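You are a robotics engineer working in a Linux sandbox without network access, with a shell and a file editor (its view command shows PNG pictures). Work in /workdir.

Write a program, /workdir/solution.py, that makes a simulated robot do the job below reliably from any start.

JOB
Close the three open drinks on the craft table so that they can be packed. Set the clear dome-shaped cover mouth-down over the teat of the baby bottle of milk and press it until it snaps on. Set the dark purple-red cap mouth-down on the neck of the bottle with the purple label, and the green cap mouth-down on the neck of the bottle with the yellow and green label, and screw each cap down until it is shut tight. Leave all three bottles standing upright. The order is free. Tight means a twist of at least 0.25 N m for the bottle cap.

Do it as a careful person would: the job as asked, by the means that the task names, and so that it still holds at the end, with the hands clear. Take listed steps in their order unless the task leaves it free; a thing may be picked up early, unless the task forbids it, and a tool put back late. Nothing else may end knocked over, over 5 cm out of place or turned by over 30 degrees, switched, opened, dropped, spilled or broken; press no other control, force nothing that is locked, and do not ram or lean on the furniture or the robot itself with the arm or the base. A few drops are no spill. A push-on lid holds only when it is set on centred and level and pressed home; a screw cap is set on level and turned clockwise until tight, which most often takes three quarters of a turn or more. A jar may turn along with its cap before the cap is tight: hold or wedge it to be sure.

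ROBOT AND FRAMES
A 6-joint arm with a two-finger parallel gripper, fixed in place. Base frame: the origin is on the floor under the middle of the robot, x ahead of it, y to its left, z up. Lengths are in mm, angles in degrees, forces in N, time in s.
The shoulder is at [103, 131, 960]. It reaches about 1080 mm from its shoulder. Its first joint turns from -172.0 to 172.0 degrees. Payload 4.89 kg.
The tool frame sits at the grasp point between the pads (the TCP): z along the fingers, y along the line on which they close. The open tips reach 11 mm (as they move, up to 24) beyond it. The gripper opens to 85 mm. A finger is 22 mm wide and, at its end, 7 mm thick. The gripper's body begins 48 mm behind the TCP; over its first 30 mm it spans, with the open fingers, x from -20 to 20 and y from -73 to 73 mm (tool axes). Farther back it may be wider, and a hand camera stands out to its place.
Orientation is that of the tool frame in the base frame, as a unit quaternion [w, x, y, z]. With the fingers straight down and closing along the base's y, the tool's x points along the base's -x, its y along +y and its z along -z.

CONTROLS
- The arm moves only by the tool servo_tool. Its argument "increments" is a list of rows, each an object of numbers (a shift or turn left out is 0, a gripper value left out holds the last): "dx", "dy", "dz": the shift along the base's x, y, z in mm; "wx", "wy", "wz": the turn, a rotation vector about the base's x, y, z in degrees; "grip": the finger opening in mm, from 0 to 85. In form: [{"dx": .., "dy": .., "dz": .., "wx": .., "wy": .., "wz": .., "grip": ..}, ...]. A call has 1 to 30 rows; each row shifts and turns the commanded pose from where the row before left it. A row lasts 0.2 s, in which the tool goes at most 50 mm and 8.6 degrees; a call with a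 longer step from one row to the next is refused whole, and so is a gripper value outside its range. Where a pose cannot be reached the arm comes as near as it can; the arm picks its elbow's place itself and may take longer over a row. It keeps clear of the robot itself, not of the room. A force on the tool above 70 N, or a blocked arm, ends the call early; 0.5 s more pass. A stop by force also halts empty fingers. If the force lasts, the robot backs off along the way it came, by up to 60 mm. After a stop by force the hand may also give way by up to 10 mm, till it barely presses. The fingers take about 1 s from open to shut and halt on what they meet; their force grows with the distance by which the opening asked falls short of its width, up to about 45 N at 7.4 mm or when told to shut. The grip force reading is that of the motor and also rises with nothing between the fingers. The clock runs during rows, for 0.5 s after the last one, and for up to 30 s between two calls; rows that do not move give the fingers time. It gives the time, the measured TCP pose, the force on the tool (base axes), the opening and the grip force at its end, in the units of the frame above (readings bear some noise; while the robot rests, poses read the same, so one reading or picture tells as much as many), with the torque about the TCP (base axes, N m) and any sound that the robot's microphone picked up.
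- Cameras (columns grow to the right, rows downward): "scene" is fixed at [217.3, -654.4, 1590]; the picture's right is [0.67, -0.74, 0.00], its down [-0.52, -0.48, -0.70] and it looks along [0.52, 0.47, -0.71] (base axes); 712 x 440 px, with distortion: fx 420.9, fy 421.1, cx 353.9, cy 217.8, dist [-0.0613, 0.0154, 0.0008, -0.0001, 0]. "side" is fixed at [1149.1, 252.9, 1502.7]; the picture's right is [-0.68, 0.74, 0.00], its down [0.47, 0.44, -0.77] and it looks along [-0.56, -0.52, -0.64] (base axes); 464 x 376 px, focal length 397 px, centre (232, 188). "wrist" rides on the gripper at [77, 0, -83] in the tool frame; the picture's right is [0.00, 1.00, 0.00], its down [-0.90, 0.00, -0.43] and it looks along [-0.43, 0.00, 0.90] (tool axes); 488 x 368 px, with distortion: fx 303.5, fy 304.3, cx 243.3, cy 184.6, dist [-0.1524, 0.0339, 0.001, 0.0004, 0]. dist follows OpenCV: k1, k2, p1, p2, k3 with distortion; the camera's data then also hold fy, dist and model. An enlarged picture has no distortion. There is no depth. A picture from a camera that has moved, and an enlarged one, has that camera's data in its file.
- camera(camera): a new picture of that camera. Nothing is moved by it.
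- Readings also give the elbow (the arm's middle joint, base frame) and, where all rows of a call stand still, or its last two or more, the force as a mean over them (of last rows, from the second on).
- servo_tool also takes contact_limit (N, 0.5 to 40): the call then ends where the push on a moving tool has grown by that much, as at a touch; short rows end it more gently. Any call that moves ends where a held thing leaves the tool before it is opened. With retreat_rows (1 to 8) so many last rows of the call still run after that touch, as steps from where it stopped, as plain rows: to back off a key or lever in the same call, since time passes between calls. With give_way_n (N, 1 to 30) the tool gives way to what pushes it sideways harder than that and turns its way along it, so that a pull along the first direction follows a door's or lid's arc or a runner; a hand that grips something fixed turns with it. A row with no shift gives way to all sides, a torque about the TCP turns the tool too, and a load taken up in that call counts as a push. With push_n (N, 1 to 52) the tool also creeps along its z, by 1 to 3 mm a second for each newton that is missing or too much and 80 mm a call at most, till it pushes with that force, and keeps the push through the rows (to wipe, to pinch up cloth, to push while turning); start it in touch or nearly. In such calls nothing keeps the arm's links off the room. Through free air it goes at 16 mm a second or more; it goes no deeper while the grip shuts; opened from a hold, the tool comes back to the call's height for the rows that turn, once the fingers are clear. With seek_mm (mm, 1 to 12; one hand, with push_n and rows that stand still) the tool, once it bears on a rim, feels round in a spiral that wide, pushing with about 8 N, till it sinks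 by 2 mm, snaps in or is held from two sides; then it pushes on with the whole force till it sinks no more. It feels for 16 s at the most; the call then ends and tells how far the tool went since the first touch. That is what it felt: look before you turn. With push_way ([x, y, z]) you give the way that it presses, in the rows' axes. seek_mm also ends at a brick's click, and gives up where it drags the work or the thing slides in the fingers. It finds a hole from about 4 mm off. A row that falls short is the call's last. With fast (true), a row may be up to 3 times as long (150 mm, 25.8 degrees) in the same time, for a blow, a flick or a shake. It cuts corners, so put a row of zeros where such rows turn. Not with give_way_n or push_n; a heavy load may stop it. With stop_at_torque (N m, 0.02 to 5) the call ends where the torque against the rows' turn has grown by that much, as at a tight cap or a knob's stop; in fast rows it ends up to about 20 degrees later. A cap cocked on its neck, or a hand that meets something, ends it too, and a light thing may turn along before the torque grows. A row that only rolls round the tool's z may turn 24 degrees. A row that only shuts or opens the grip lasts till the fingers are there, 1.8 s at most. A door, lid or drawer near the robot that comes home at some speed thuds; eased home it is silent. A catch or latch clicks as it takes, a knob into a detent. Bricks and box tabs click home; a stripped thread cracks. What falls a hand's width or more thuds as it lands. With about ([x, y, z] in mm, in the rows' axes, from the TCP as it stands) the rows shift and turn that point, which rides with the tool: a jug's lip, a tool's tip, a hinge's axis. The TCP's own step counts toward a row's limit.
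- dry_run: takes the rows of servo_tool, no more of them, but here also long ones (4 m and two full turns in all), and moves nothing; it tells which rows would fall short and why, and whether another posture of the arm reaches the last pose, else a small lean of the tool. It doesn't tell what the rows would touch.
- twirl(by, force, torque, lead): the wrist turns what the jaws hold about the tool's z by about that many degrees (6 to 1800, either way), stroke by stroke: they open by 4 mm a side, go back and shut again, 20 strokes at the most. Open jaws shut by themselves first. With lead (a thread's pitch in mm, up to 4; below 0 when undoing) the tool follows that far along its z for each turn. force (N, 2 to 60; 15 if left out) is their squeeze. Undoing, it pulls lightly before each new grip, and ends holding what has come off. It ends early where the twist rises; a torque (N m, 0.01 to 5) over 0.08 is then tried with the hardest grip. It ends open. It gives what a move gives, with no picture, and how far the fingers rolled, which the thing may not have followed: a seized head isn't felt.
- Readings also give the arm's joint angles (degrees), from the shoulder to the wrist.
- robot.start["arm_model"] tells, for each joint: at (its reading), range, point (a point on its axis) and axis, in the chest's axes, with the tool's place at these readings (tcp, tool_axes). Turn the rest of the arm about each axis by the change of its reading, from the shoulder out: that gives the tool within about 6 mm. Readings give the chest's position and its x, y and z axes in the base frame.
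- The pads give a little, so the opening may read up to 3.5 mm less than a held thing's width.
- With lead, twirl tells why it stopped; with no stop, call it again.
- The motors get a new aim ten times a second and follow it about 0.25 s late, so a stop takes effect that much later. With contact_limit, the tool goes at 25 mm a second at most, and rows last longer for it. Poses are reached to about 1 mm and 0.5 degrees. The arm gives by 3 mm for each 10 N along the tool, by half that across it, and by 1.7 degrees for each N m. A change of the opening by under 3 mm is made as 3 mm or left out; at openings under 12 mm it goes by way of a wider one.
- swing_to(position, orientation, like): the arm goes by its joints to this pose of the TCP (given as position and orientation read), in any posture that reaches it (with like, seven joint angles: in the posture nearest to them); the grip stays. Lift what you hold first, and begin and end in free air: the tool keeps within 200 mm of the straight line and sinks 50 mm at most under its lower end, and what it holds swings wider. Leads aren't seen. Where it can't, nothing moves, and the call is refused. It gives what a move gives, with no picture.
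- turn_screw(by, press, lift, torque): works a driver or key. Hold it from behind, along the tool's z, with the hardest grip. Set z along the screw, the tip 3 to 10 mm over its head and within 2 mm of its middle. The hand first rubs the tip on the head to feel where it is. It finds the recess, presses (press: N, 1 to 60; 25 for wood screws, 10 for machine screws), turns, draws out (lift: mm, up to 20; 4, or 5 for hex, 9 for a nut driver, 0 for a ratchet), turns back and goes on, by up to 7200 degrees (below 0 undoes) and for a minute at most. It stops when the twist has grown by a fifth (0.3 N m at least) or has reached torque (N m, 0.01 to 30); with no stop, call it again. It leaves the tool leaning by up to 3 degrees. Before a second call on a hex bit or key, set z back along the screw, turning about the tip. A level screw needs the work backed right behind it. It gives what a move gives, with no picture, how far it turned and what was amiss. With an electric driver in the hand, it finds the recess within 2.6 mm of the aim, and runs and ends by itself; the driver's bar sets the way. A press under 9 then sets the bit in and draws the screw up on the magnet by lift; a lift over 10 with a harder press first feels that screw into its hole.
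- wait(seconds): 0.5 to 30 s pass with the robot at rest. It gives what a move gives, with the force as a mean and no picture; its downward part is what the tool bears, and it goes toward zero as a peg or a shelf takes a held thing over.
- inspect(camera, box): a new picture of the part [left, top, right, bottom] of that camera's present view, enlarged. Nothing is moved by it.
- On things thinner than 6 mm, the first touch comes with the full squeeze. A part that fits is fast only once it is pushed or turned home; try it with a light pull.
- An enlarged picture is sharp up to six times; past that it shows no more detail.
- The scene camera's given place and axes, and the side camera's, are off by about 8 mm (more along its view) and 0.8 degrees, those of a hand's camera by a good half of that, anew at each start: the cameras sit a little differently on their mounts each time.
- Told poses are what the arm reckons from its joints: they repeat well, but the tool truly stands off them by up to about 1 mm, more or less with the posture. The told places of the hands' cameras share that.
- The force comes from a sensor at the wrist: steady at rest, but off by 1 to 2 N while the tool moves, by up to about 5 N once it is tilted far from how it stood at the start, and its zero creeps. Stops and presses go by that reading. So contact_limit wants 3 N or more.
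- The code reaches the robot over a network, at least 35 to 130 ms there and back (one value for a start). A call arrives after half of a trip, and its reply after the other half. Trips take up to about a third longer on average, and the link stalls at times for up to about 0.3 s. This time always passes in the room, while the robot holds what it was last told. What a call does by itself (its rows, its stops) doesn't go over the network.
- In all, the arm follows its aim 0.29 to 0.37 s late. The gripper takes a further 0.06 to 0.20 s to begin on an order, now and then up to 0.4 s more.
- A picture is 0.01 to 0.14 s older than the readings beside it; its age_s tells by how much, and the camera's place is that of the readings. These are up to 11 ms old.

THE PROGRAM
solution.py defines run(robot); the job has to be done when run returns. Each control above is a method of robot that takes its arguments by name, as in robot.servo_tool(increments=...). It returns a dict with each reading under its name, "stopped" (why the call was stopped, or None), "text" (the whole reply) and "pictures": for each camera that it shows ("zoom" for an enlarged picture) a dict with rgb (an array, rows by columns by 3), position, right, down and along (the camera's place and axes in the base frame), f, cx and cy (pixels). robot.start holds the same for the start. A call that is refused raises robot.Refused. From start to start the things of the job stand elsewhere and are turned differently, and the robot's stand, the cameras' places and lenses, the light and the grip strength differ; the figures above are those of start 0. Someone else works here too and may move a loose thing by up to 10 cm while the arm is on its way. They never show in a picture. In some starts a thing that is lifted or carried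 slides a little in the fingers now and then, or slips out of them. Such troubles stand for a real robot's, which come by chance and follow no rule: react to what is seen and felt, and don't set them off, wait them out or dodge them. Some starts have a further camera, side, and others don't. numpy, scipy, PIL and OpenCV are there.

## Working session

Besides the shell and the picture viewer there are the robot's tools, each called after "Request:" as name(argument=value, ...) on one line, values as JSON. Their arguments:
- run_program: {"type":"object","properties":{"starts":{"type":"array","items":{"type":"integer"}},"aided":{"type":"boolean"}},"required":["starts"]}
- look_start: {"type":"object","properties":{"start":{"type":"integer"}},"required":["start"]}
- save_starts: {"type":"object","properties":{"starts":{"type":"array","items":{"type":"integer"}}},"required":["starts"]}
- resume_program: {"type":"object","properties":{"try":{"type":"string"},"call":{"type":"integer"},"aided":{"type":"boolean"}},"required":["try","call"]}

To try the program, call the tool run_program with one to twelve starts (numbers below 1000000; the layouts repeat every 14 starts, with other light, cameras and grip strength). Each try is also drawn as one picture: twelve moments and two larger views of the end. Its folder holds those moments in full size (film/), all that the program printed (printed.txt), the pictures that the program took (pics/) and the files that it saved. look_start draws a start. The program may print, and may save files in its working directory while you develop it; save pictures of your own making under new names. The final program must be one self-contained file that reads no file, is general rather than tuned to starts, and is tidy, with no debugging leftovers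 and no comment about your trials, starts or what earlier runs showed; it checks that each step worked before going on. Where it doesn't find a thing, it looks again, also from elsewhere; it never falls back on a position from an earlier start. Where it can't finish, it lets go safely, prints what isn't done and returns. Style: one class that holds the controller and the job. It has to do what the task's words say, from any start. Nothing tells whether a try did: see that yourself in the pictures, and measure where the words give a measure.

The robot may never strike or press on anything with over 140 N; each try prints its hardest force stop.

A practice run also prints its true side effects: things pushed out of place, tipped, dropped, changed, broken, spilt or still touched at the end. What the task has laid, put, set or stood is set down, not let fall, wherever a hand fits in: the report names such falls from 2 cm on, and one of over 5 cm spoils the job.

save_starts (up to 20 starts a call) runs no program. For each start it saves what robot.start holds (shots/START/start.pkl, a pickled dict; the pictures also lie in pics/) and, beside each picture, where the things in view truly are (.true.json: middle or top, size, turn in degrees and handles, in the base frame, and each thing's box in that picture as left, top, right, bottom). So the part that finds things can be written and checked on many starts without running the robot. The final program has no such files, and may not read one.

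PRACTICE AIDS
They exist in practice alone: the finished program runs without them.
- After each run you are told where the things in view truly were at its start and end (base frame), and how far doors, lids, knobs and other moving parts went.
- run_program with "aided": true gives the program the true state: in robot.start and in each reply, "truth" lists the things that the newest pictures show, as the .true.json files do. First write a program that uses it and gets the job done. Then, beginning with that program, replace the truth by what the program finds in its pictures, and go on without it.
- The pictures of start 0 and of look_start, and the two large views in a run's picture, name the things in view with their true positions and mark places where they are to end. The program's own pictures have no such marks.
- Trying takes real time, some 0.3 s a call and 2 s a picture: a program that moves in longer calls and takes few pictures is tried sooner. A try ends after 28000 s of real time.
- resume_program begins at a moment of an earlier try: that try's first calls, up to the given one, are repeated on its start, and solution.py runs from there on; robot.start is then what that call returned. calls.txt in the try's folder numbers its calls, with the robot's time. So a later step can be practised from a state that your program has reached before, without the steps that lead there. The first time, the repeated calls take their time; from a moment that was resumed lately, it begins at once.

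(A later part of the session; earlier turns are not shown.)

```bash
cd /workdir && cat dev/core.py
```

```text
"""Close a baby bottle and two soda bottles with one arm and its wrist camera.

Lengths are in mm, angles in degrees, forces in N and twists in N m.  A tool orientation is
a `yaw`, the heading of the wrist camera's view, and a `lean` of the fingers toward that heading.
"""
import itertools
from types import SimpleNamespace

import cv2
import numpy as np
from scipy.ndimage import map_coordinates
from scipy.optimize import least_squares
from scipy.spatial.transform import Rotation

UP = np.array([0.0, 0.0, 1.0])

# The arm.
SHOULDER = np.array([60.0, 0.0, 960.0])
UPPER_ARM, FOREARM, SIDE_OFFSET, WRIST_LINK, HAND_LINK = 425.0, 392.0, 134.0, 100.0, 242.0
MAX_STRETCH = 808.0
MAX_ROLL = 168.0
SEARCH_RADIUS = 1020.0

# The things.  Profiles are (radius, height) pairs, from a thing's foot upward.
JOBS = (("dome", "baby"), ("red", "cherry"), ("green", "cola"))
BOTTLES = ("baby", "cherry", "cola")
TITLES = {"dome": "clear cover", "red": "purple-red cap", "green": "green cap",
          "baby": "baby bottle", "cherry": "bottle with the purple label",
          "cola": "bottle with the yellow and green label"}
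CAP = ((15.65, 0.5), (15.6, 15.8), (15.1, 16.8))
DOME = ((23.3, 0.3), (22.1, 16.1), (16.8, 32.1), (9.0, 37.5), (2.0, 39.0))
RING = ((28.9, 118.6), (29.2, 136.7), (23.5, 147.0))
# Edges to look for: profile, sign of the contrast, and the arc's middle and half width,
# counted from the side on which the thing's foot shows.
NECK_EDGES = ((((16.6, 193.5), (16.6, 195.0)), 1, 0, 70),
              (((12.6, 194.5),), -1, 0, 60),
              (((12.9, 212.0),), -1, 180, 80))
CAP_SHAPE = dict(edges=((CAP, 1, 0, 180),), spot=((9,), 13, 25), bulk=((16, 17),),
                 mark=8, width=31.2, opening=48, pad_gap=3.5)
SODA_SHAPE = dict(edges=NECK_EDGES, spot=((25, 60, 95), 27, 42),
                  bulk=((32, 160), (25, 185), (17, 217)), mark=195, rim=212.0, seat=202.0, shut=198.0)
THINGS = {
    "red": SimpleNamespace(**CAP_SHAPE),
    "green": SimpleNamespace(**CAP_SHAPE),
    "dome": SimpleNamespace(edges=((DOME, 1, 0, 180),), spot=((14,), 18, 33), bulk=((24, 39),),
                            mark=15, width=46.5, opening=62, pad_gap=5.0),
    "cherry": SimpleNamespace(**SODA_SHAPE),
    "cola": SimpleNamespace(**SODA_SHAPE),
    "baby": SimpleNamespace(edges=((RING, 1, 0, 150),), spot=((140,), 24, 38),
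                            bulk=((30, 147), (24, 186)), mark=140, rim=151.0, seat=148.0, shut=146.5),
}
TRAVEL_HEIGHT = 265.0
LEANS = (0, 8, 16, 24, 32, 40)
TIGHT, TWIST_AIM = 0.29, 0.35


class Setback(Exception):
    """A step did not work out; the job may be tried again."""


# ---------------------------------------------------------------- geometry

def orient(yaw, lean=0.0):
    return Rotation.from_euler("ZY", [yaw, 180 - lean], degrees=True)


def yaw_and_lean(rotation):
    _, side, fingers = rotation.as_matrix().T
    yaw = np.arctan2(-side[0], side[1])
    ahead = np.array([np.cos(yaw), np.sin(yaw), 0.0])
    return np.degrees(yaw), np.degrees(np.arctan2(fingers @ ahead, -fingers[2]))


def heading(yaw):
    return np.array([np.cos(np.radians(yaw)), np.sin(np.radians(yaw)), 0.0])


def bearing(point):
    """Heading of the arm's plane when the wrist stands over the point."""
    x, y = np.asarray(point)[:2] - SHOULDER[:2]
    return np.degrees(np.arctan2(y, x) - np.arcsin(SIDE_OFFSET / max(np.hypot(x, y), SIDE_OFFSET)))


def wrap(angle):
    return (angle + 180) % 360 - 180


def arm_line(position, rotation):
    """Corners of the arm from the gripper's body to the elbow, or None if out of reach."""
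    back, _, fingers = rotation.as_matrix().T
    wrist = position - HAND_LINK * fingers
    ahead, side = heading(bearing(wrist)), heading(bearing(wrist) + 90)
    inward = np.cross(side, fingers)
    inward /= np.linalg.norm(inward)
    roll = np.degrees(np.arctan2(np.cross(inward, back) @ fingers, inward @ back))
    knuckle = wrist + WRIST_LINK * inward
    end = knuckle - SIDE_OFFSET * side
    stretch = np.linalg.norm(end - SHOULDER)
    if not 300 < stretch < MAX_STRETCH or abs(roll) > MAX_ROLL:
        return None
    rise = np.arcsin((end[2] - SHOULDER[2]) / stretch) + np.arccos(
        (UPPER_ARM ** 2 + stretch ** 2 - FOREARM ** 2) / (2 * UPPER_ARM * stretch))
    elbow = SHOULDER + UPPER_ARM * (np.cos(rise) * ahead + np.sin(rise) * UP)
    return [position - 125 * fingers, wrist, knuckle + 15 * inward, end - 15 * side, elbow]


def tip_reach(opening):
    return float(np.interp(opening, [0, 31, 46, 60, 85], [24.0, 23.7, 21.8, 18.8, 11.0]))


def block(xs, ys, zs):
    """A lattice of points that fills a box."""
    sides = [np.linspace(a, b, int(abs(b - a) / 9) + 2) for a, b in (xs, ys, zs)]
    return np.array(list(itertools.product(*sides)))


def finger_blocks(opening):
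    tip, half = tip_reach(opening), opening / 2
    return [points * [1, side, 1] for side in (1, -1) for points in (
        block((-11, 11), (half, half + 10), (tip - 38, tip)),
        block((-15, 15), (half, min(half + 35, 73)), (tip - 52, tip - 36)),
        block((-19, 19), (10, min(half + 44, 73)), (-88, tip - 56)))]


def hand_points(opening):
    """Points all over the fingers, the camera and the box opposite it, in the tool frame."""
    return np.vstack(finger_blocks(opening) + [
        block((62, 100), (-16, 16), (-115, -76)), block((35, 62), (-8, 8), (-124, -98)),
        block((-56, -30), (-18, 18), (-118, -73)), block((-52, -40), (-8, 8), (-175, -150))])


def grid(centre, half, step):
    line = np.arange(-half, half + step / 2, step)
    return np.stack(np.meshgrid(centre[0] + line, centre[1] + line), -1)


def at_height(xy, z):
    xy = np.asarray(xy, float)[..., :2]
    return np.concatenate([xy, np.full(xy.shape[:-1] + (1,), float(z))], -1)


# ---------------------------------------------------------------- pictures

def make_view(picture, mount):
    axes = np.column_stack([picture["right"], picture["down"], picture["along"]])
    view = SimpleNamespace(
        rgb=picture["rgb"], clear=np.ones(picture["rgb"].shape[:2], bool),
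        told=(np.array(picture["position"], float), Rotation.from_matrix(axes).as_matrix()),
        lens=np.array([[picture["f"], 0, picture["cx"] - 0.5],
                       [0, picture.get("fy", picture["f"]), picture["cy"] - 0.5], [0, 0, 1]]),
        dist=np.array(picture.get("dist", np.zeros(5)), float))
    remount(view, mount)
    return view


def remount(view, mount):
    """Correct the camera's told pose by a shift and a turn in its own axes."""
    eye, axes = view.told
    view.eye = eye + axes @ mount[:3]
    view.axes = axes @ Rotation.from_rotvec(mount[3:6], degrees=True).as_matrix()


def project(view, points):
    local = (np.asarray(points, float) - view.eye) @ view.axes
    depth = np.maximum(local[..., 2], 1e-3)
    x, y = local[..., 0] / depth, local[..., 1] / depth
    r2 = np.minimum(x * x + y * y, 4)
    k1, k2, p1, p2, k3 = view.dist
    gain = 1 + r2 * (k1 + r2 * (k2 + r2 * k3))
    pixels = np.stack([x * gain + 2 * p1 * x * y + p2 * (r2 + 2 * x * x),
                       y * gain + p1 * (r2 + 2 * y * y) + 2 * p2 * x * y], -1)
    pixels = pixels * view.lens.diagonal()[:2] + view.lens[:2, 2]
    pixels[r2 >= 4] = -1e4
    return pixels


def hide(view, clear, points):
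    """Mark as hidden what lies behind the convex body that the points span."""
    pixels = project(view, points)
    pixels = pixels[abs(pixels).max(1) < 5000]
    if len(pixels) > 2:
        cv2.fillConvexPoly(clear, cv2.convexHull(pixels.round().astype(np.int32)), 0)


def lathe(profile, count=120):
    angles = np.linspace(0, 2 * np.pi, count, endpoint=False)
    circle = np.column_stack([np.cos(angles), np.sin(angles), np.zeros(count)])
    return np.vstack([radius * circle + height * UP for radius, height in profile])


def top_down(view, image, cells, z):
    pixels = project(view, at_height(cells, z)).astype(np.float32)
    return cv2.remap(image.astype(np.float32), pixels[..., 0], pixels[..., 1], cv2.INTER_LINEAR)


def colours(view, white=(0, 0), blur=0.8):
    """Redness and blueness against green, and lightness, as log ratios to the cloth's."""
    logs = np.log(cv2.GaussianBlur(view.rgb.astype(np.float32), (0, 0), blur) + 8)
    light = logs.mean(2)
    return (logs[..., 0] - logs[..., 1] - white[0], logs[..., 2] - logs[..., 1] - white[1],
            light - np.median(light[view.clear]))


def ramp(values, low, high):
    return np.clip((values - low) / (high - low), 0, 1)


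def likeness(name, red, blue, light):
    """How much each pixel looks like the thing, or like its label, from 0 to 1."""
    if name == "green":
        return ramp(-red, 0.25, 0.42) * ramp(-light, 0.25, 0.5)
    if name == "red":
        return (ramp(red, 0.2, 0.35) * ramp(-light, 0.3, 0.5) * ramp(blue, 0, 0.1)
                * ramp(red - blue, 0.08, 0.18))
    if name == "dome":
        return ramp(blue - 0.6 * abs(red), 0.01, 0.055) * ramp(light, -0.4, -0.2)
    if name == "baby":
        return ramp(red, 0.12, 0.19) * ramp(red, 0.5, 0.35) * ramp(blue, 0, 0.05) * ramp(light, -0.2, 0)
    if name == "cola":
        return ramp(-blue, 0.13, 0.23) * ramp(abs(red - 0.04), 0.14, 0.08) * ramp(-light, 0.02, 0.12)
    return ramp(blue, 0.08, 0.17) * ramp(-light, 0.55, 0.8) * ramp(red - blue, 0.3, 0.15)


def contrast(name, red, blue, light):
    """A measure that steps up by 1 or more at the thing's edge."""
    weights = {"green": (-3.3, 0, -1.7), "red": (3.3, 0, -1.7), "dome": (-12, 25, 0),
               "baby": (12, 6, 4)}.get(name, (0, 0, 10))
    return weights[0] * red + weights[1] * blue + weights[2] * light


def votes(view, clear, name, cells, step, table, white):
    """For each cell of the table: how much the thing seems to stand there, and how well it shows."""
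    def mean(image, height, inner, outer):
        radii = np.linalg.norm(grid((0, 0), step * int(outer / step), step), axis=-1)
        kernel = ((radii >= inner) & (radii <= outer)).astype(np.float32)
        sums = cv2.filter2D(top_down(view, np.dstack([image * clear, clear]), cells, table + height),
                            -1, kernel / kernel.sum(), borderType=cv2.BORDER_CONSTANT)
        return sums[..., 0] / np.maximum(sums[..., 1], 1e-3), sums[..., 1]

    red, blue, light = colours(view, white)
    like, label = likeness(name, red, blue, light), 1.0
    if name in ("cherry", "cola"):
        label = 0.25 + 0.75 * ramp(mean(like, 85, 0, 30)[0], 0.02, 0.2)
        like = np.maximum(like, ramp(-light, 0.25, 0.45) * ramp(red, 0.75, 0.6))
    heights, core, halo = THINGS[name].spot
    score, shown = 0.0, 1.0
    for height in heights:
        inside, seen = mean(like, height, 0, core)
        around = mean(like, height, halo, halo + 12)[0]
        score = score + (inside - around * (1.0 if name in BOTTLES else 1.6)) / len(heights)
        shown = shown * ramp(seen, 0.6, 0.95)
    return score * label, shown


def fit_outline(view, name, foot, white, span=12, frame=np.eye(3), free=np.eye(3)[:2]):
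    """Shift the thing along the free axes till its outline lies on the picture's edges.

    Gives the place of its foot and the share of the outline that an edge bears out.
    """
    def read(image, pixels):
        return map_coordinates(image, [pixels[..., 1], pixels[..., 0]], order=1)

    def outline(shift):
        clouds = [project(view, foot + shift @ free + points) for points, _ in arcs]
        return np.vstack([cloud[(cloud @ arc[1].T).argmax(0)] for cloud, arc in zip(clouds, arcs)])

    def strength(pixels, gap):
        outer, inner = pixels + gap * normals[:, None], pixels - gap * normals[:, None]
        shown = read(clear, inner) * read(clear, outer) > 0.99
        return signs[:, None] * (read(image, inner) - read(image, outer)) * shown

    edges = THINGS[name].edges
    top = foot + frame[:, 2] * edges[0][0][-1][1]
    scale = view.lens[0, 0] / max((top - view.eye) @ view.axes[:, 2], 30)
    image = contrast(name, *colours(view, white, max(0.7, 0.3 * scale)))
    clear = view.clear.astype(np.float32)
    footward = np.subtract(*project(view, [foot, top]))
    arcs, signs = [], []
    for profile, sign, middle, half in edges:
        angles = np.arctan2(footward[1], footward[0]) + np.radians(middle + np.arange(2 - half, half, 4))
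        arcs.append((lathe(profile) @ frame.T, np.column_stack([np.cos(angles), np.sin(angles)])))
        signs += [sign] * len(angles)
    normals, signs = np.vstack([arc[1] for arc in arcs]), np.array(signs)
    tangents, gap = normals[:, ::-1] * [1, -1], max(1.2, 0.6 * scale)

    shift, units = np.zeros(len(free)), np.eye(len(free))
    slopes = np.stack([outline(3 * unit) - outline(-3 * unit) for unit in units[:2]], -1) / 6
    trials = grid((0, 0), span, 0.7).reshape(-1, 2)
    moved = outline(shift)[:, None] + np.einsum("nij,tj->nti", slopes, trials)
    shift[:2] = trials[np.tanh(strength(moved, 1.5 * gap)).mean(0).argmax()]
    for reach in (2.0, 1.0):
        points = outline(shift)
        offsets = np.linspace(-1, 1, 41) * max(reach * scale, 2)
        lines = points[:, None] + offsets[:, None] * normals[:, None]
        steps = np.mean([strength(lines + along * scale * tangents[:, None], gap)
                         for along in (-0.6, 0, 0.6)], 0)
        best, peak = steps.argmax(1), steps.max(1)
        shown = (read(clear, lines[:, [0, -1]]) > 0.99).all(1)
        good = shown & (peak > 0.35) & (best > 0) & (best < len(offsets) - 1)
        if good.sum() < 12:
            return foot, 0.0
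        weights = np.clip(steps - 0.7 * peak[:, None], 0, None)
        weights *= abs(offsets - offsets[best][:, None]) < 1.5 * gap
        seen = (points * normals).sum(1) + weights @ offsets / np.maximum(weights.sum(1), 1e-9)
        fit = least_squares(lambda x: ((outline(x) * normals).sum(1) - seen)[good] / scale, shift,
                            loss="cauchy", f_scale=0.25)
        shift = fit.x
    agreeing = (abs(fit.fun) < max(0.45, 0.8 / scale)).sum()
    return foot + shift @ free, agreeing / max(shown.sum(), 0.4 * len(normals))


def cloth_pattern(view):
    """The picture's colours, and a layer that marks where it may show the cloth."""
    red, blue, light = colours(view)
    usable = cv2.erode((view.clear & (light > -0.45)).astype(np.float32), np.ones((5, 5)), borderValue=0)
    return np.dstack([red, blue, usable])


def table_height(views, centre):
    """The height of the plane on which the pictures agree best."""
    cells, patterns = grid(centre, 300, 4), [cloth_pattern(view) for view in views]

    def agreement(z):
        tops = [top_down(view, pattern, cells, z) for view, pattern in zip(views, patterns)]
        details = [(top - cv2.GaussianBlur(top, (0, 0), 6))[..., :2]
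                   * (cv2.blur(top[..., 2], (9, 9)) > 0.99)[..., None] for top in tops]
        return sum((a * b).sum() / np.sqrt((a * a * (b != 0)).sum() * (b * b * (a != 0)).sum() + 1)
                   for a, b in zip(details, details[1:]))

    return float(max(range(640, 860, 5), key=agreement))
< truncated lines 332-651 >
...found(name, score):
                self.places[name] = place

    def search(self, name):
        """Look for a thing round where it last was, and then all over the table."""
        last = self.places.pop(name, None)
        if last is not None:
            views = [view for roll in (-110, 0, 110) for view in self.look_from(last, 400, roll, -12)]
            place, score = self.find(name, views, last, 240)
        if last is None or not self.found(name, score):
            views = self.sweep((55, 33, 11, -11, -33, -55))
            views += [view for roll in (-110, 110) for view in self.look_from(self.work_centre, 400, roll)]
            place, score = self.find(name, views, self.work_centre, 700)
            if not self.found(name, score):
                raise Setback(f"the {TITLES[name]} is not to be found")
        self.places[name] = place

    def measure(self, name, span=12, zoom=True):
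        """Take a thing's place from its outline in a new picture; False if it is not there."""
        shown, lift = name, 0.0
        for cover, bottle in JOBS:
            if name == bottle != "baby" and cover in self.seated:
                shown, lift = cover, THINGS[bottle].shut
        foot = at_height(self.places[name], self.table + lift)
        view = self.look(foot + THINGS[shown].mark * UP, 40 + span) if zoom else self.look()
        foot, quality = fit_outline(view, shown, foot, self.white, span)
        self.note("measure", name, foot, quality)
        if quality < 0.5:
            return False
        self.places[name] = foot[:2]
        return True

    def locate(self, bottle, leans=LEANS, roll=0):
        """Go over a bottle and measure where its top is.  Gives the stance of that look."""
        for _ in range(4):
            if bottle not in self.places:
                self.search(bottle)
            place = self.places[bottle]
            mark = at_height(place, self.table + THINGS[bottle].mark)
            stance = self.stance(mark, lambda lean: [0, 0, 95 + lean / 2], self.state["width"], leans, roll)
            if stance is None:
                raise Setback(f"the {TITLES[bottle]} is out of reach")
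            self.travel(stance.position, stance.yaw, stance.lean)
            if not self.measure(bottle, span=20):
                self.search(bottle)
            elif np.linalg.norm(self.places[bottle] - place) < 12:
                return stance
        raise Setback(f"the top of the {TITLES[bottle]} does not show clearly")

    def note(self, *items):
        pass

    # ------------------------------------------------------------ holding

    def check_hold(self):
        if self.held and self.state["width"] < 0.6 * THINGS[self.held.name].width:
            name, self.held = self.held.name, None
            self.places[name] = self.pose()[0][:2]
            raise Setback(f"the {TITLES[name]} slipped out of the fingers")

    def take(self, name, foot):
        """Shut the fingers on a cover whose foot is at the given place."""
        self.grip(0)
        width = self.state["width"]
        if not 0.72 * THINGS[name].width < width < THINGS[name].width + 2.5:
            self.grip(THINGS[name].opening)
            raise Setback(f"the fingers did not get the {TITLES[name]} (opening {width:.0f} mm)")
        position, rotation = self.pose()
        offset = rotation.inv().apply(foot - position) * [1, 0, 1]
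        self.held = SimpleNamespace(name=name, offset=offset, lean=yaw_and_lean(self.aim[1])[1])
        self.places.pop(name, None)

    def held_foot(self):
        position, rotation = self.pose()
        return position + rotation.apply(self.held.offset)

    def sight_held(self):
        """Where the held cover's foot shows in the tool frame, or None if it does not show well."""
        name, (position, rotation) = self.held.name, self.pose()
        yaw = yaw_and_lean(rotation)[0]
        axes = np.array([heading(yaw), heading(yaw + 90), UP])
        squash = min(1.0, self.state["width"] / THINGS[name].width)
        frame = axes.T * [2 - squash, squash, 1]
        view = self.look(self.held_foot() + THINGS[name].mark * UP, THINGS[name].width + 4)
        foot, quality = fit_outline(view, name, self.held_foot(), self.white, 8, frame, axes)
        self.note("held", name, rotation.inv().apply(foot - position), quality, self.held.offset)
        return rotation.inv().apply(foot - position) if quality > 0.5 else None

    def let_go(self):
        name, self.held = self.held.name, None
        self.grip(THINGS[name].opening)

    def pick(self, name, bottle):
        """Take a cover from the table, at a lean with which it can also be set on its bottle."""
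        thing, offset = THINGS[name], self.grasp_offset(name)
        self.rise()
        self.grip(thing.opening)
        if name not in self.places:
            self.search(name)
        for other in BOTTLES:
            if other in self.places and np.linalg.norm(self.places[other] - self.places[name]) < 280:
                self.locate(other)
        seat = at_height(self.places[bottle], self.table + THINGS[bottle].seat)
        leans = [lean for lean in LEANS if self.stance(seat, offset, thing.opening, [lean], 0, [bottle, name])]
        for _ in range(4):
            planned = self.places[name]
            stance = self.stance(at_height(planned, self.table), offset, thing.opening, leans, 0, [name])
            self.note("stance", name, stance)
            if stance is None:
                raise Setback(f"there is no room for the hand at the {TITLES[name]}")
            yaw, lean = stance.yaw, stance.lean
            self.travel(at_height(stance.position, self.table + TRAVEL_HEIGHT), yaw, lean)
            if not self.measure(name):
                self.search(name)
            elif np.linalg.norm(self.places[name] - planned) < 3:
                break
        else:
            raise Setback(f"the {TITLES[name]} does not show clearly")
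        for height in (45, 0):
            goal = at_height(self.places[name], self.table + height) - orient(yaw, lean).apply(offset(lean))
            self.move(at_height(goal, self.aim[0][2]), yaw, lean)
            self.move(goal, yaw, lean, step=5, contact_limit=6)
            if not self.measure(name, span=5):
                raise Setback(f"the {TITLES[name]} is no longer under the hand")
        foot = at_height(self.places[name], self.table)
        self.trim(foot - orient(yaw, lean).apply(offset(lean)), 0.5)
        self.take(name, foot)
        self.held.sighting = self.sight_held()
        self.rise()

    def put_down(self):
        """Set the held cover on a free spot of the table."""
        raise NotImplementedError

    # ------------------------------------------------------------ closing

    def set_on(self, bottle):
        """Lower the held cover onto its bottle, feeling for the middle if it lands on the rim."""
        name, lean, shape = self.held.name, self.held.lean, THINGS[bottle]
        roll = 0 if name == "dome" else 160
        for _ in range(3):
            yaw = self.locate(bottle, [lean], roll).yaw
            sighting = self.sight_held()
            seat = at_height(self.places[bottle], self.table + shape.seat)
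            stance = self.stance(seat, lambda _: self.held.offset, THINGS[name].opening, [lean],
                                 wrap(yaw - bearing(seat)), [bottle])
            if stance is None:
                raise Setback(f"there is no room for the hand at the {TITLES[bottle]}")
            yaw, goal = stance.yaw, stance.position
            self.move(at_height(goal, max(self.aim[0][2], goal[2] + 45)), yaw, lean)
            for _ in range(4):
                hover = goal + (shape.rim - shape.seat + 3) * UP
                self.move(hover, yaw, lean, step=4, contact_limit=4)
                self.trim(hover)
                zero = self.feel()
                touched = self.glide(at_height(self.aim[0], goal[2] - 4), yaw, lean, 1.5, contact_limit=3)
                self.check_hold()
                height = self.pose()[0][2] - goal[2]
                self.note("peck", name, height, self.pose()[0] - goal, bool(touched))
                if touched and height < 0.5 * (shape.rim - shape.seat) + 1:
                    self.seated.add(name)
                    return
                landed = self.pose()[0]
                way = self.way_off_rim(zero)
                goal = at_height(landed + 1.0 * way, goal[2])
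                self.move(landed + 4 * UP, yaw, lean, step=4)
        raise Setback(f"the {TITLES[name]} does not go onto the {TITLES[bottle]}")

    def way_off_rim(self, zero):
        """Press lightly; the cover bears on the side toward which it has to move."""
        self.push(9, [{}] * 6)
        fx, fy, fz, tx, ty, _ = self.feel() - zero
        arm = self.held_foot() - self.pose()[0]
        self.ease()
        bearing_point = np.array([arm[2] * fx - 1000 * ty, 1000 * tx + arm[2] * fy, 0]) / max(fz, 1)
        way = bearing_point - at_height(arm, 0)
        self.note("way", way, fz)
        return way / max(np.linalg.norm(way), 1e-6)

    def press_home(self):
        """Press the seated dome till it snaps."""
        snapped = False
        for force in (12, 20, 28, 36, 44):
            self.push(force, [{}] * 7)
            snapped = "snap" in str(self.state.get("heard"))
            self.note("press", force, self.state["position"], self.state["ft_force"], self.state.get("heard"))
            if snapped:
                break
        self.ease()
        if not snapped:
            self.seated.discard("dome")
            raise Setback("the clear cover does not snap on")
        self.let_go()

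    def stroke(self, foot, name):
        """The least lean, and the yaws from and to, of the longest turn that the arm has room for."""
        offset, hand = self.grasp_offset(name), hand_points(THINGS[name].opening)
        for lean in LEANS:
            yaws = bearing(foot) + np.arange(165, -166, -5)
            fits = [self.clearance(foot - orient(yaw, lean).apply(offset(lean)), orient(yaw, lean), hand,
                                   [dict(JOBS)[name]]) > 3 for yaw in yaws]
            runs = [[yaw for yaw, _ in run] for fit, run
                    in itertools.groupby(zip(yaws, fits), lambda pair: pair[1]) if fit]
            longest = max(runs, key=len, default=[])
            if len(longest) > 12:
                return lean, longest[0], longest[-1]
        raise Setback(f"the arm has no room to turn the {TITLES[name]}")

    def regrip(self, name, bottle, height):
        """Take the cap on its neck anew, centred and with the wrist wound back.  Gives the room to turn."""
        offset = self.grasp_offset(name)
        lean, yaw, last_yaw = self.stroke(at_height(self.places[bottle], height), name)
        rotation = orient(yaw, lean)
        foot = at_height(self.places[bottle], height)
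        self.travel(foot - rotation.apply(offset(lean)) + 25 * UP, yaw, lean)
        for _ in range(2):
            seen, quality = fit_outline(self.look(foot + 8 * UP, 35), name, foot, self.white, 8)
            self.note("regrip", seen, quality)
            if quality < 0.5:
                raise Setback(f"the {TITLES[name]} does not show on its bottle")
            foot = seen
            self.move(foot - rotation.apply(offset(lean)), yaw, lean, step=4, contact_limit=4)
        self.places[bottle] = foot[:2]
        self.trim(foot - rotation.apply(offset(lean)))
        zero = self.feel()
        self.take(name, foot)
        return yaw - last_yaw, zero

    def turn(self, angle, count, force, zero, **options):
        """Turn the cap clockwise while pressing on it, and yield to the side load that rocks the bottle."""
        side = np.array(self.state.get("mean force", self.state["ft_force"])[:2]) - zero[:2]
        dx, dy = np.clip(0.25 * side, -1, 1) / count
        about = [float(value) for value in self.held_foot() - self.pose()[0]]
        rows = [{"dx": float(dx), "dy": float(dy), "wz": -angle / count}] * count + [{}] * 3
        stopped = self.push(force, rows, about=about, **options)
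        self.check_hold()
        self.note("turn", angle, force, self.state["position"], np.array(self.state["ft_force"]) - zero[:3],
                  self.state["torque"][2] - zero[5], self.state["width"], stopped and stopped[:50], self.state.get("heard"))
        return stopped

    def screw(self, name, bottle):
        """Run the cap down stroke by stroke, then tighten it while pressing the bottle on the table."""
        height, down = self.table + THINGS[bottle].seat, False
        for _ in range(12):
            if self.held:
                self.let_go()
            room, zero = self.regrip(name, bottle, height)
            start = self.pose()[0][2]
            if down:
                twist = self.tighten(room, zero)
            else:
                twist, down = 0, self.run_down(room, zero)
            self.ease()
            height = max(height + self.pose()[0][2] - start, self.table + THINGS[bottle].shut)
            if twist > TIGHT:
                self.let_go()
                print(f"The {TITLES[name]} is tight: {twist:.2f} N m.")
                return
        raise Setback(f"the {TITLES[name]} does not get tight")

    def run_down(self, room, zero):
        """Turn till the twist rises; False if the stroke ends first."""
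        self.push(18, [{}] * 4)
        while room > 1:
            angle = min(room, 40)
            if self.turn(angle, 5, 18, zero, stop_at_torque=0.09) or self.state["torque"][2] - zero[5] > 0.11:
                return True
            room -= angle
        return False

    def tighten(self, room, zero):
        """Turn in small steps under a hard push.  Gives the greatest twist that the cap bore."""
        best, force = 0.0, 42
        for push in (20, 32, force, force):
            self.turn(0, 2, push, zero)
        for _ in range(int(min(room, 60) / 5)):
            self.turn(5, 2, force, zero)
            twist = self.state["torque"][2] - zero[5]
            if twist > TIGHT - 0.03:
                twist = self.feel(3)[5] - zero[5]
                self.note("twist", twist)
            best = max(best, twist)
            if best > TWIST_AIM:
                break
        return best

    def close(self, name, bottle):
        if name not in self.seated:
            if not self.held:
                self.locate(bottle)
                self.pick(name, bottle)
            self.set_on(bottle)
        if name == "dome":
            self.press_home()
        else:
            self.screw(name, bottle)
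        self.rise()
        self.done.add(name)

    def run(self):
        self.survey()
        for name, bottle in JOBS:
            for _ in range(3):
                try:
                    self.close(name, bottle)
                    break
                except Setback as setback:
                    print(f"Setback: {setback}.")
        self.rise()


def run(robot):
    DrinkCloser(robot).run()
```

```bash
cd /workdir && cat dev/tail.py dev/mk.sh; ls dev runs
```

```text
import pickle, traceback
class Dev(DrinkCloser):
    def __init__(s,robot):
        super().__init__(robot); s.shots=[]; s.tr={}
    def note(s,*items):
        f=lambda x: np.round(x,2).tolist() if isinstance(x,(np.ndarray,float,np.floating)) else ({k:f(v) for k,v in vars(x).items()} if isinstance(x,SimpleNamespace) else x)
        print(f"[{s.state['clock']:.0f} #{len(s.shots)-1}]",*map(f,items))
    def look(s,point=None,radius=40):
        v=super().look(point,radius)
        s.shots.append(dict(view=vars(v),pos=s.state['position'],ori=s.state['orientation'],width=s.state['width'],t=s.state['clock']))
        return v
    def survey(s):
        super().survey(); s.note('survey',s.work_centre,s.mount,s.table,s.white,{k:np.round(v).tolist() for k,v in s.places.items()}, 'grip')
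    def send(s,rows,**o):
        r=super().send(rows,**o)
        if s.state.get('heard') or (r and 'as much as was asked' not in r and 'torque grew' not in r): s.note('EVENT',s.state.get('heard'),r,s.state['position'],s.state['width'])
        return r
    def take(s,name,foot):
        super().take(name,foot); s.note('take',name,s.state['width'],s.state['finger_force'],s.held.offset,s.held.lean)
def run(robot):
    d=Dev(robot)
    try: d.run()
    except Exception: traceback.print_exc(); print(traceback.format_exc())
    pickle.dump(dict(shots=d.shots,white=d.white,table=d.table,mount=d.mount),open('dev.pkl','wb'))
    print('RESULT',sorted(d.done),d.state['clock'])
cat /workdir/dev/core.py /workdir/dev/tail.py > /workdir/solution.py
dev:
base.py
cal.pkl
collect.py
cols.py
core.py
data.py
hand.py
m0.png
m12.png
m16.png
m4.png
m8.png
mk.sh
mont.py
prof.py
rings.py
show.py
tail.py
tcal.py
tfind.py
tfit.py
tprof.py
v.png
vis.py

runs:
002_start4
003_start4
004_start4
005_start4
006_start4
007_start4
008_start4
009_start3
010_start0
010_start1
010_start2
011_start10
011_start11
011_start12
011_start13
011_start18
011_start3
011_start5
011_start6
011_start7
011_start8
011_start9
```

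```bash
cd /workdir && sed -n 328,656p dev/core.py
```

```text
                   for a, b in zip(details, details[1:]))

    return float(max(range(640, 860, 5), key=agreement))


def match_patch(first, second, row, column, half, reach):
    """The shift, in cells, at which a patch of one top view shows in the other; None if unsure."""
    wide = half + reach
    scores = cv2.matchTemplate(second[row - wide:row + wide + 1, column - wide:column + wide + 1],
                               first[row - half:row + half + 1, column - half:column + half + 1],
                               cv2.TM_CCOEFF_NORMED)
    y, x = np.unravel_index(scores.argmax(), scores.shape)
    if scores[y, x] < 0.8 or min(y, x) == 0 or max(y, x) == 2 * reach:
        return None
    near = scores[y - 1:y + 2, x - 1:x + 2].astype(float)
    slope = np.array([near[1, 2] - near[1, 0], near[2, 1] - near[0, 1]]) / 2
    skew = (near[0, 2] + near[2, 0] - near[0, 0] - near[2, 2]) / 4
    bend = np.array([[3 * near[1, 1] - near[1].sum(), skew], [skew, 3 * near[1, 1] - near[:, 1].sum()]])
    flat, sharp = np.linalg.eigvalsh(bend)
    if flat <= 0.2 * sharp:
        return None
    return np.array([x, y]) - reach + np.linalg.solve(bend, slope)


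def calibrate(views, centre, table):
    """The camera's mounting error and the table's height that bring the cloth's pattern to agree."""
    def misfit(values):
        for view in views:
            remount(view, values)
        gaps = []
        for pair in matches:
            spots = []
            for view, rays in pair:
                ways = rays @ view.axes.T
                spots.append(view.eye[:2] + ways[:, :2] * (values[6] - view.eye[2]) / ways[:, 2:])
            gaps.append((spots[0] - spots[1]).ravel())
        return np.concatenate(gaps + [values[:3] / 10, values[3:6]])

    step, half = 1.5, 20
    cells, patterns = grid(centre, 330, step), [cloth_pattern(view) for view in views]
    values = np.r_[np.zeros(6), table]
    for reach in (16, 4, 3):
        tops, matches = [], []
        for view, pattern in zip(views, patterns):
            remount(view, values)
            top = top_down(view, pattern, cells, values[6])
            top[np.linalg.norm(cells - view.eye[:2], axis=-1) > 1.2 * (view.eye[2] - values[6]), 2] = 0
            tops.append((view, top[..., :2].copy(), cv2.blur(top[..., 2], (2 * half + 1,) * 2) > 0.995))
        lattice = range(half + reach, len(cells) - half - reach, half)
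        for (view_a, top_a, usable_a), (view_b, top_b, usable_b) in itertools.combinations(tops, 2):
            spots = []
            for cell in itertools.product(lattice, lattice):
                if usable_a[cell] and usable_b[cell]:
                    shift = match_patch(top_a, top_b, *cell, half, reach)
                    if shift is not None:
                        spots.append([cells[cell], cells[cell] + step * shift])
            if spots:
                points = at_height(spots, values[6])
                matches.append([(view, (points[:, side] - view.eye) @ view.axes)
                                for side, view in enumerate((view_a, view_b))])
        if len(matches) < len(views):
            raise Setback("the cloth's pattern does not match between the pictures")
        for loss in ("soft_l1", "cauchy"):
            values = least_squares(misfit, values, loss=loss, f_scale=0.4).x
    if np.median(abs(misfit(values))) > 1.0:
        raise Setback("the wrist camera could not be calibrated")
    return values[:6], values[6]


# ---------------------------------------------------------------- controller and job

class DrinkCloser:
    def __init__(self, robot):
        self.robot = robot
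        self.state = robot.start
        self.aim = self.pose()
        self.mount = np.zeros(6)
        self.white = (0.0, 0.0)
        self.table = 750.0
        self.work_centre = None
        self.places = {}
        self.held = None
        self.seated = set()
        self.done = set()

    # ------------------------------------------------------------ moving

    def pose(self):
        return (np.array(self.state["position"], float),
                Rotation.from_quat(np.roll(self.state["orientation"], -1)))

    def send(self, rows, **options):
        """Run rows and keep track of the commanded pose.  Gives the reason of a stop, or None."""
        self.state = self.robot.servo_tool(increments=rows, **options)
        position, rotation = self.aim
        for row in rows:
            position = position + [row.get(key, 0) for key in ("dx", "dy", "dz")]
            rotation = Rotation.from_rotvec([row.get(key, 0) for key in ("wx", "wy", "wz")],
                                            degrees=True) * rotation
        loose = self.state["stopped"] or "push_n" in options
        self.aim = self.pose() if loose else (position, rotation)
        return self.state["stopped"]

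    def glide(self, position, yaw, lean, step, **options):
        """One straight run to a pose, rolling the way that keeps the wrist within its range."""
        start, rotation = self.aim
        start_yaw, start_lean = yaw_and_lean(rotation)
        start_yaw = bearing(start) + wrap(start_yaw - bearing(start))
        yaw = bearing(position) + wrap(yaw - bearing(position))
        count = int(max(np.linalg.norm(position - start) / step,
                        np.hypot(yaw - start_yaw, lean - start_lean) / 7.5)) + 1
        rows = []
        for share in np.arange(1, count + 1) / count:
            turned = orient(start_yaw + share * (yaw - start_yaw), start_lean + share * (lean - start_lean))
            turn = (turned * rotation.inv()).as_rotvec(degrees=True)
            turn *= min(1, 8.5 / max(np.linalg.norm(turn), 1e-9))
            rotation = Rotation.from_rotvec(turn, degrees=True) * rotation
            rows.append(dict(zip(("dx", "dy", "dz", "wx", "wy", "wz"),
                                 map(float, np.r_[(position - start) / count, turn]))))
        rows += [{}, {}]
        for first in range(0, len(rows), 30):
            stopped = self.send(rows[first:first + 30], **options)
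            if stopped:
                return stopped
        return None

    def move(self, position, yaw, lean, step=40, **options):
        """Go to a pose through free air, and make sure that the tool and what it holds got there."""
        for _ in range(3):
            stopped = self.glide(position, yaw, lean, step, **options)
            self.check_hold()
            if stopped and "force" in stopped:
                raise Setback("the hand met something on its way")
            now, rotation = self.pose()
            if (np.linalg.norm(now - position) < 1.6
                    and (rotation * orient(yaw, lean).inv()).magnitude() < np.radians(1.2)):
                return
            self.aim = now, rotation
        raise Setback("the arm does not reach the pose it needs")

    def trim(self, position, tolerance=0.3):
        """Take out the last tenths of a millimetre sideways."""
        for _ in range(4):
            dx, dy = (position - self.pose()[0])[:2]
            if np.hypot(dx, dy) < tolerance:
                return
            self.send([{"dx": float(dx), "dy": float(dy)}, {}])

    def rise(self):
        position, rotation = self.aim
        if position[2] < self.table + TRAVEL_HEIGHT - 2:
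            self.move(at_height(position, self.table + TRAVEL_HEIGHT), *yaw_and_lean(rotation), step=25)

    def travel(self, position, yaw, lean):
        """Go up, across above the bottles and down to a pose."""
        self.rise()
        above = at_height(position, max(position[2], self.table + TRAVEL_HEIGHT))
        self.move(above, yaw, lean)
        if above[2] - position[2] > 1:
            self.move(position, yaw, lean, step=20)

    def grip(self, opening):
        self.send([{"grip": float(opening)}])
        self.send([{}, {}])

    def feel(self, count=4):
        """The force and the torque on the tool, as a mean over some readings."""
        readings = []
        for _ in range(count):
            self.send([{}, {}])
            readings.append(np.r_[self.state.get("mean force", self.state["ft_force"]), self.state["torque"]])
        return np.mean(readings, 0)

    def push(self, force, rows, **options):
        return self.send(rows, push_n=force, push_way=[0, 0, -1], **options)

    def ease(self):
        self.push(1.5, [{}] * 8)

    # ------------------------------------------------------------ planning

    def clearance(self, position, rotation, hand, ignore):
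        """The least gap between the arm and the things while it comes straight down to a pose."""
        corners = arm_line(position, rotation)
        if corners is None or arm_line(at_height(position, max(position[2], self.table + TRAVEL_HEIGHT)),
                                       rotation) is None:
            return -np.inf
        spine = np.vstack([np.linspace(a, b, 12) for a, b in zip(corners, corners[1:])])
        points = np.vstack([position + rotation.apply(hand), spine])
        radii = np.r_[np.zeros(len(hand)), np.full(len(spine), 42.0)]
        gap = np.inf
        for name, place in self.places.items():
            if name not in ignore:
                distances = np.linalg.norm(points[:, :2] - place, axis=1)
                for radius, height in THINGS[name].bulk:
                    beside, over = distances - radius, points[:, 2] - self.table - height
                    gaps = np.where(over > 0, np.hypot(np.maximum(beside, 0), over), beside)
                    gap = min(gap, (gaps - radii).min())
        return gap

    def stance(self, point, offset, opening, leans=LEANS, roll=0, ignore=()):
        """The pose that keeps best clear of the things and leans least.

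        `offset` gives for a lean where the point is to lie in the tool frame; `roll` is the
        favoured yaw, counted from the arm's plane.
        """
        hand, best = hand_points(opening), None
        for lean in leans:
            if best and best.merit > 14 - 0.4 * lean:
                break
            for trial in range(-165, 166, 5):
                yaw = bearing(point) + trial
                position = point - orient(yaw, lean).apply(offset(lean))
                gap = self.clearance(position, orient(yaw, lean), hand, ignore)
                merit = min(gap, 14) - 0.4 * lean - 0.01 * abs(trial - roll)
                if gap > 1 and (best is None or merit > best.merit):
                    best = SimpleNamespace(position=position, yaw=yaw, lean=lean, gap=gap, merit=merit)
        return best

    @staticmethod
    def grasp_offset(name):
        """For a lean, where a cover's foot lies in the tool frame when it is gripped."""
        def offset(lean):
            thing, slant = THINGS[name], np.radians(lean)
            middle = np.array([0, 0, tip_reach(thing.width) - 6 + 11 * np.tan(slant)])
            height = thing.pad_gap + 6 * np.cos(slant)
            return middle + orient(0, lean).inv().apply(-height * UP)
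        return offset

    # ------------------------------------------------------------ seeing

    def look(self, point=None, radius=40):
        """A wrist picture; with a point, an enlarged one of the room round it."""
        if point is None:
            picture = self.robot.camera(camera="wrist")["pictures"]["wrist"]
        else:
            picture = self.robot.inspect(camera="wrist", box=self.box_round(point, radius))["pictures"]["zoom"]
        view = make_view(picture, self.mount)
        position, rotation = self.pose()
        clear = view.clear.astype(np.uint8)
        for points in finger_blocks(self.state["width"]):
            hide(view, clear, position + rotation.apply(points))
        margin = int(view.lens[0, 0] / 100) * 2 + 1
        view.clear = cv2.erode(clear, np.ones((margin, margin))) > 0
        if point is None:
            self.whole_view, self.whole_view_pose = view, (position, rotation)
        return view

    def box_round(self, point, radius):
        view, (position, rotation) = self.whole_view, self.whole_view_pose
        now, turned = self.pose()
        point = position + (rotation * turned.inv()).apply(point - now)
        centre = project(view, [point])[0]
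        size = view.rgb.shape[1::-1]
        half = np.array(size) / size[1] * view.lens[0, 0] * radius / np.linalg.norm(point - view.eye)
        half = np.minimum(half, np.array(size) / 2)
        centre = np.clip(centre, half, size - half)
        return [int(value) for value in np.r_[centre - half, centre + half]]

    def find(self, name, views, centre, half):
        """The likeliest place of a thing on the table, and its score."""
        step = 4
        cells, total, weight = grid(centre, half, step), 0.0, 0.0
        for view in views:
            clear = view.clear.astype(np.uint8)
            if name not in BOTTLES:
                for bottle in set(BOTTLES) & set(self.places):
                    bulk = THINGS[bottle].bulk
                    hide(view, clear, at_height(self.places[bottle], self.table)
                         + lathe(((bulk[0][0], 0),) + bulk, 24))
            score, shown = votes(view, clear, name, cells, step, self.table, self.white)
            total, weight = total + score * shown, weight + shown
        scores = total / np.maximum(weight, 1) * weight / (weight + 0.3)
        scores[np.linalg.norm(cells - SHOULDER[:2], axis=-1) > SEARCH_RADIUS] = 0
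        best = np.unravel_index(scores.argmax(), scores.shape)
        return cells[best], scores[best]

    def found(self, name, score):
        return score > (0.2 if name in BOTTLES else 0.3)

    def look_from(self, point, height, roll, lean=0):
        """A picture from above a point, or from as near to it as the arm reaches."""
        position, yaw = at_height(point, self.table + height), bearing(point) + roll
        inward = at_height(SHOULDER - position, 0)
        for share in np.arange(0, 0.7, 0.02):
            if arm_line(position + share * inward, orient(yaw, lean)):
                self.travel(position + share * inward, yaw, lean)
                return [self.look()]
        return []

    def table_in_reach(self):
        """The middle of the patterned cloth that the fixed camera sees within the arm's reach."""
        view = make_view(self.robot.start["pictures"]["scene"], np.zeros(6))
        cells = grid(SHOULDER, 900, 6)
        top = top_down(view, cloth_pattern(view), cells, self.table)
        detail = np.linalg.norm((top - cv2.GaussianBlur(top, (0, 0), 5))[..., :2], axis=-1)
        inside = cv2.blur(top[..., 2], (21, 21)) > 0.99
        radii = np.linalg.norm(cells - SHOULDER[:2], axis=-1)
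        cloth = inside & (cv2.blur(detail, (11, 11)) > 0.04) & (radii > 400) & (radii < 900)
        if cloth.sum() < 100:
            return self.pose()[0][:2]
        return cells[cloth].mean(0)

    def sweep(self, turns):
        """Pictures from high up, at turns of the arm away from the middle of the work."""
        x, y = self.work_centre - SHOULDER[:2]
        middle = np.degrees(np.arctan2(y, x))
        return [view for turn in turns
                for view in self.look_from(SHOULDER + 590 * heading(middle + turn), 450, 13)]

    def survey(self):
        """Calibrate the wrist camera on the cloth and find the things."""
        centre = self.work_centre = self.table_in_reach()
        views = self.sweep((33, 11, -11, -33))
        self.table = table_height(views, centre)
        for height, roll, lean in ((290, -140, 0), (380, -95, -25), (290, -50, 0), (310, 0, 15),
                                   (290, 40, 0), (380, 85, -25), (290, 130, 0)):
            views += self.look_from(centre, height, roll, lean)
        self.mount, self.table = calibrate(views, centre, self.table)
        self.white = np.median([np.median(np.dstack(colours(view)[:2])[view.clear], 0) for view in views], 0)
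        for name in BOTTLES + tuple(cover for cover, _ in JOBS):
            place, score = self.find(name, views, centre, 640)
            if self.found(name, score):
                self.places[name] = place

    def search(self, name):
        """Look for a thing round where it last was, and then all over the table."""
        last = self.places.pop(name, None)
        if last is not None:
```

Request:
run_program(starts=[4])

```text
start 4: the program ran to its end; ended at 2317 s after 1618 calls; force stops 0; side effects: none; picture: runs/012_start4/film.png
truly, at the start (base frame, mm): teat ring middle [812.0, -8.0, 898.0], turned 161.0 degrees; cherry soda bottle middle [658.0, -278.0, 856.0], turned 10.0 degrees; cola bottle middle [636.0, -494.0, 856.0], turned -96.0 degrees; bottle cap middle [552.0, -268.0, 758.0], turned -45.0 degrees
truly, at the end (base frame, mm): teat ring middle [822.0, 0.0, 898.0], turned 160.0 degrees; cherry soda bottle middle [660.0, -278.0, 856.0], turned 11.0 degrees; cola bottle middle [636.0, -494.0, 856.0], turned -96.0 degrees; teat cover middle [636.0, -494.0, 951.0], turned -73.0 degrees; bottle cap middle [406.0, -392.0, 758.0], turned -36.0 degrees; bottle cap middle [552.0, -268.0, 758.0], turned -45.0 degrees
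truly, parts that move: sunglasses right arm turns from 0 (shut) to 76 (open) degrees: -0 at the start, -0 to -0 on the way, -0 at the end; speckled pencil box lid turns from 0 (shut) to 115 (open) degrees: -0 at the start, -0 to -0 on the way, -0 at the end
67, 750.19] 0.97
[1945 #60] held dome [2.92, -1.77, 30.26] 0.42 [-0.2, -0.0, 27.21]
[1962 #60] peck dome -4.4 [-0.21, 0.41, -4.4] False
[1971 #60] way [2.8, -10.38, 0.0] 6.51
[1987 #60] peck dome -3.6 [-0.36, -0.23, -3.6] False
[1996 #60] way [10.51, 4.28, 0.0] 7.8
[2012 #60] peck dome -4.1 [0.27, 0.42, -4.1] False
[2021 #60] way [4.84, 4.38, 0.0] 6.64
[2037 #60] peck dome -3.4 [-0.24, -0.17, -3.4] False
[2046 #60] way [-0.91, -2.06, 0.0] 7.16
Setback: the clear cover does not go onto the bottle with the yellow and green label.
[2050 #61] measure cola [636.08, -494.05, 750.19] 0.97
[2050 #62] held dome [1.99, 3.64, 25.47] 0.42 [-0.2, -0.0, 27.21]
[2068 #62] peck dome -4.1 [-0.55, -0.3, -4.1] False
[2076 #62] way [10.1, -1.0, 0.0] 7.57
[2092 #62] peck dome -4.1 [-0.2, 0.2, -4.1] False
[2101 #62] way [-9.03, 5.72, 0.0] 7.8
[2117 #62] peck dome -3.1 [-0.16, -0.44, -3.1] False
[2126 #62] way [3.78, 2.6, 0.0] 7.24
[2142 #62] peck dome -4.1 [-0.52, -0.77, -4.1] False
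[2151 #62] way [-13.82, -7.27, 0.0] 8.1
[2155 #63] measure cola [636.68, -493.93, 750.19] 0.97
[2155 #64] held dome [2.99, 4.22, 25.35] 0.42 [-0.2, -0.0, 27.21]
[2168 #64] peck dome -3.9 [-0.25, 0.67, -3.9] False
[2177 #64] way [-6.1, -0.15, 0.0] 6.45
[2193 #64] peck dome -3.7 [0.4, -0.68, -3.7] False
[2202 #64] way [-3.89, -18.32, 0.0] 8.15
[2213 #64] peck dome -4.1 [1.01, 0.08, -4.1] False
[2222 #64] way [-4.0, -5.13, 0.0] 8.52
[2238 #64] peck dome -3.5 [0.01, 0.39, -3.5] False
[2247 #64] way [-21.76, -8.07, 0.0] 7.17
[2251 #65] measure cola [636.46, -493.88, 750.19] 0.96
[2251 #66] held dome [5.96, 2.08, 22.86] 0.44 [-0.2, -0.0, 27.21]
[2269 #66] peck dome -2.2 [-0.34, -0.28, -2.2] True
[2280 #67] regrip [636.47, -495.06, 952.19] 0.3
Setback: the green cap does not show on its bottle.
[2287 #68] measure cola [636.61, -494.14, 750.19] 0.95
[2291 #69] measure cola [636.68, -494.17, 750.19] 0.94
[2291 #69] stance green {'position': [412.18, -407.93, 777.37], 'yaw': -63.59, 'lean': 0, 'gap': 122.93, 'merit': 14.0}
[2294 #70] measure green [410.4, -409.25, 750.19] 0.89
[2306 #71] measure green [410.69, -409.77, 750.19] 1.0
[2310 #72] measure green [410.86, -409.83, 750.19] 0.94
[2313 #72] take green 31.2 34.1 [0.3, 0.0, 27.21] 0.0
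[2313 #73] held green [0.94, 0.89, 26.24] 0.98 [0.3, 0.0, 27.21]
[2316 #73] EVENT thud stopped in row 10: the held thing left the tool; the commanded pose is now the measured one [410.5, -409.5, 1006.8] 0.0
Setback: the green cap slipped out of the fingers.
RESULT [] 2317.2
```

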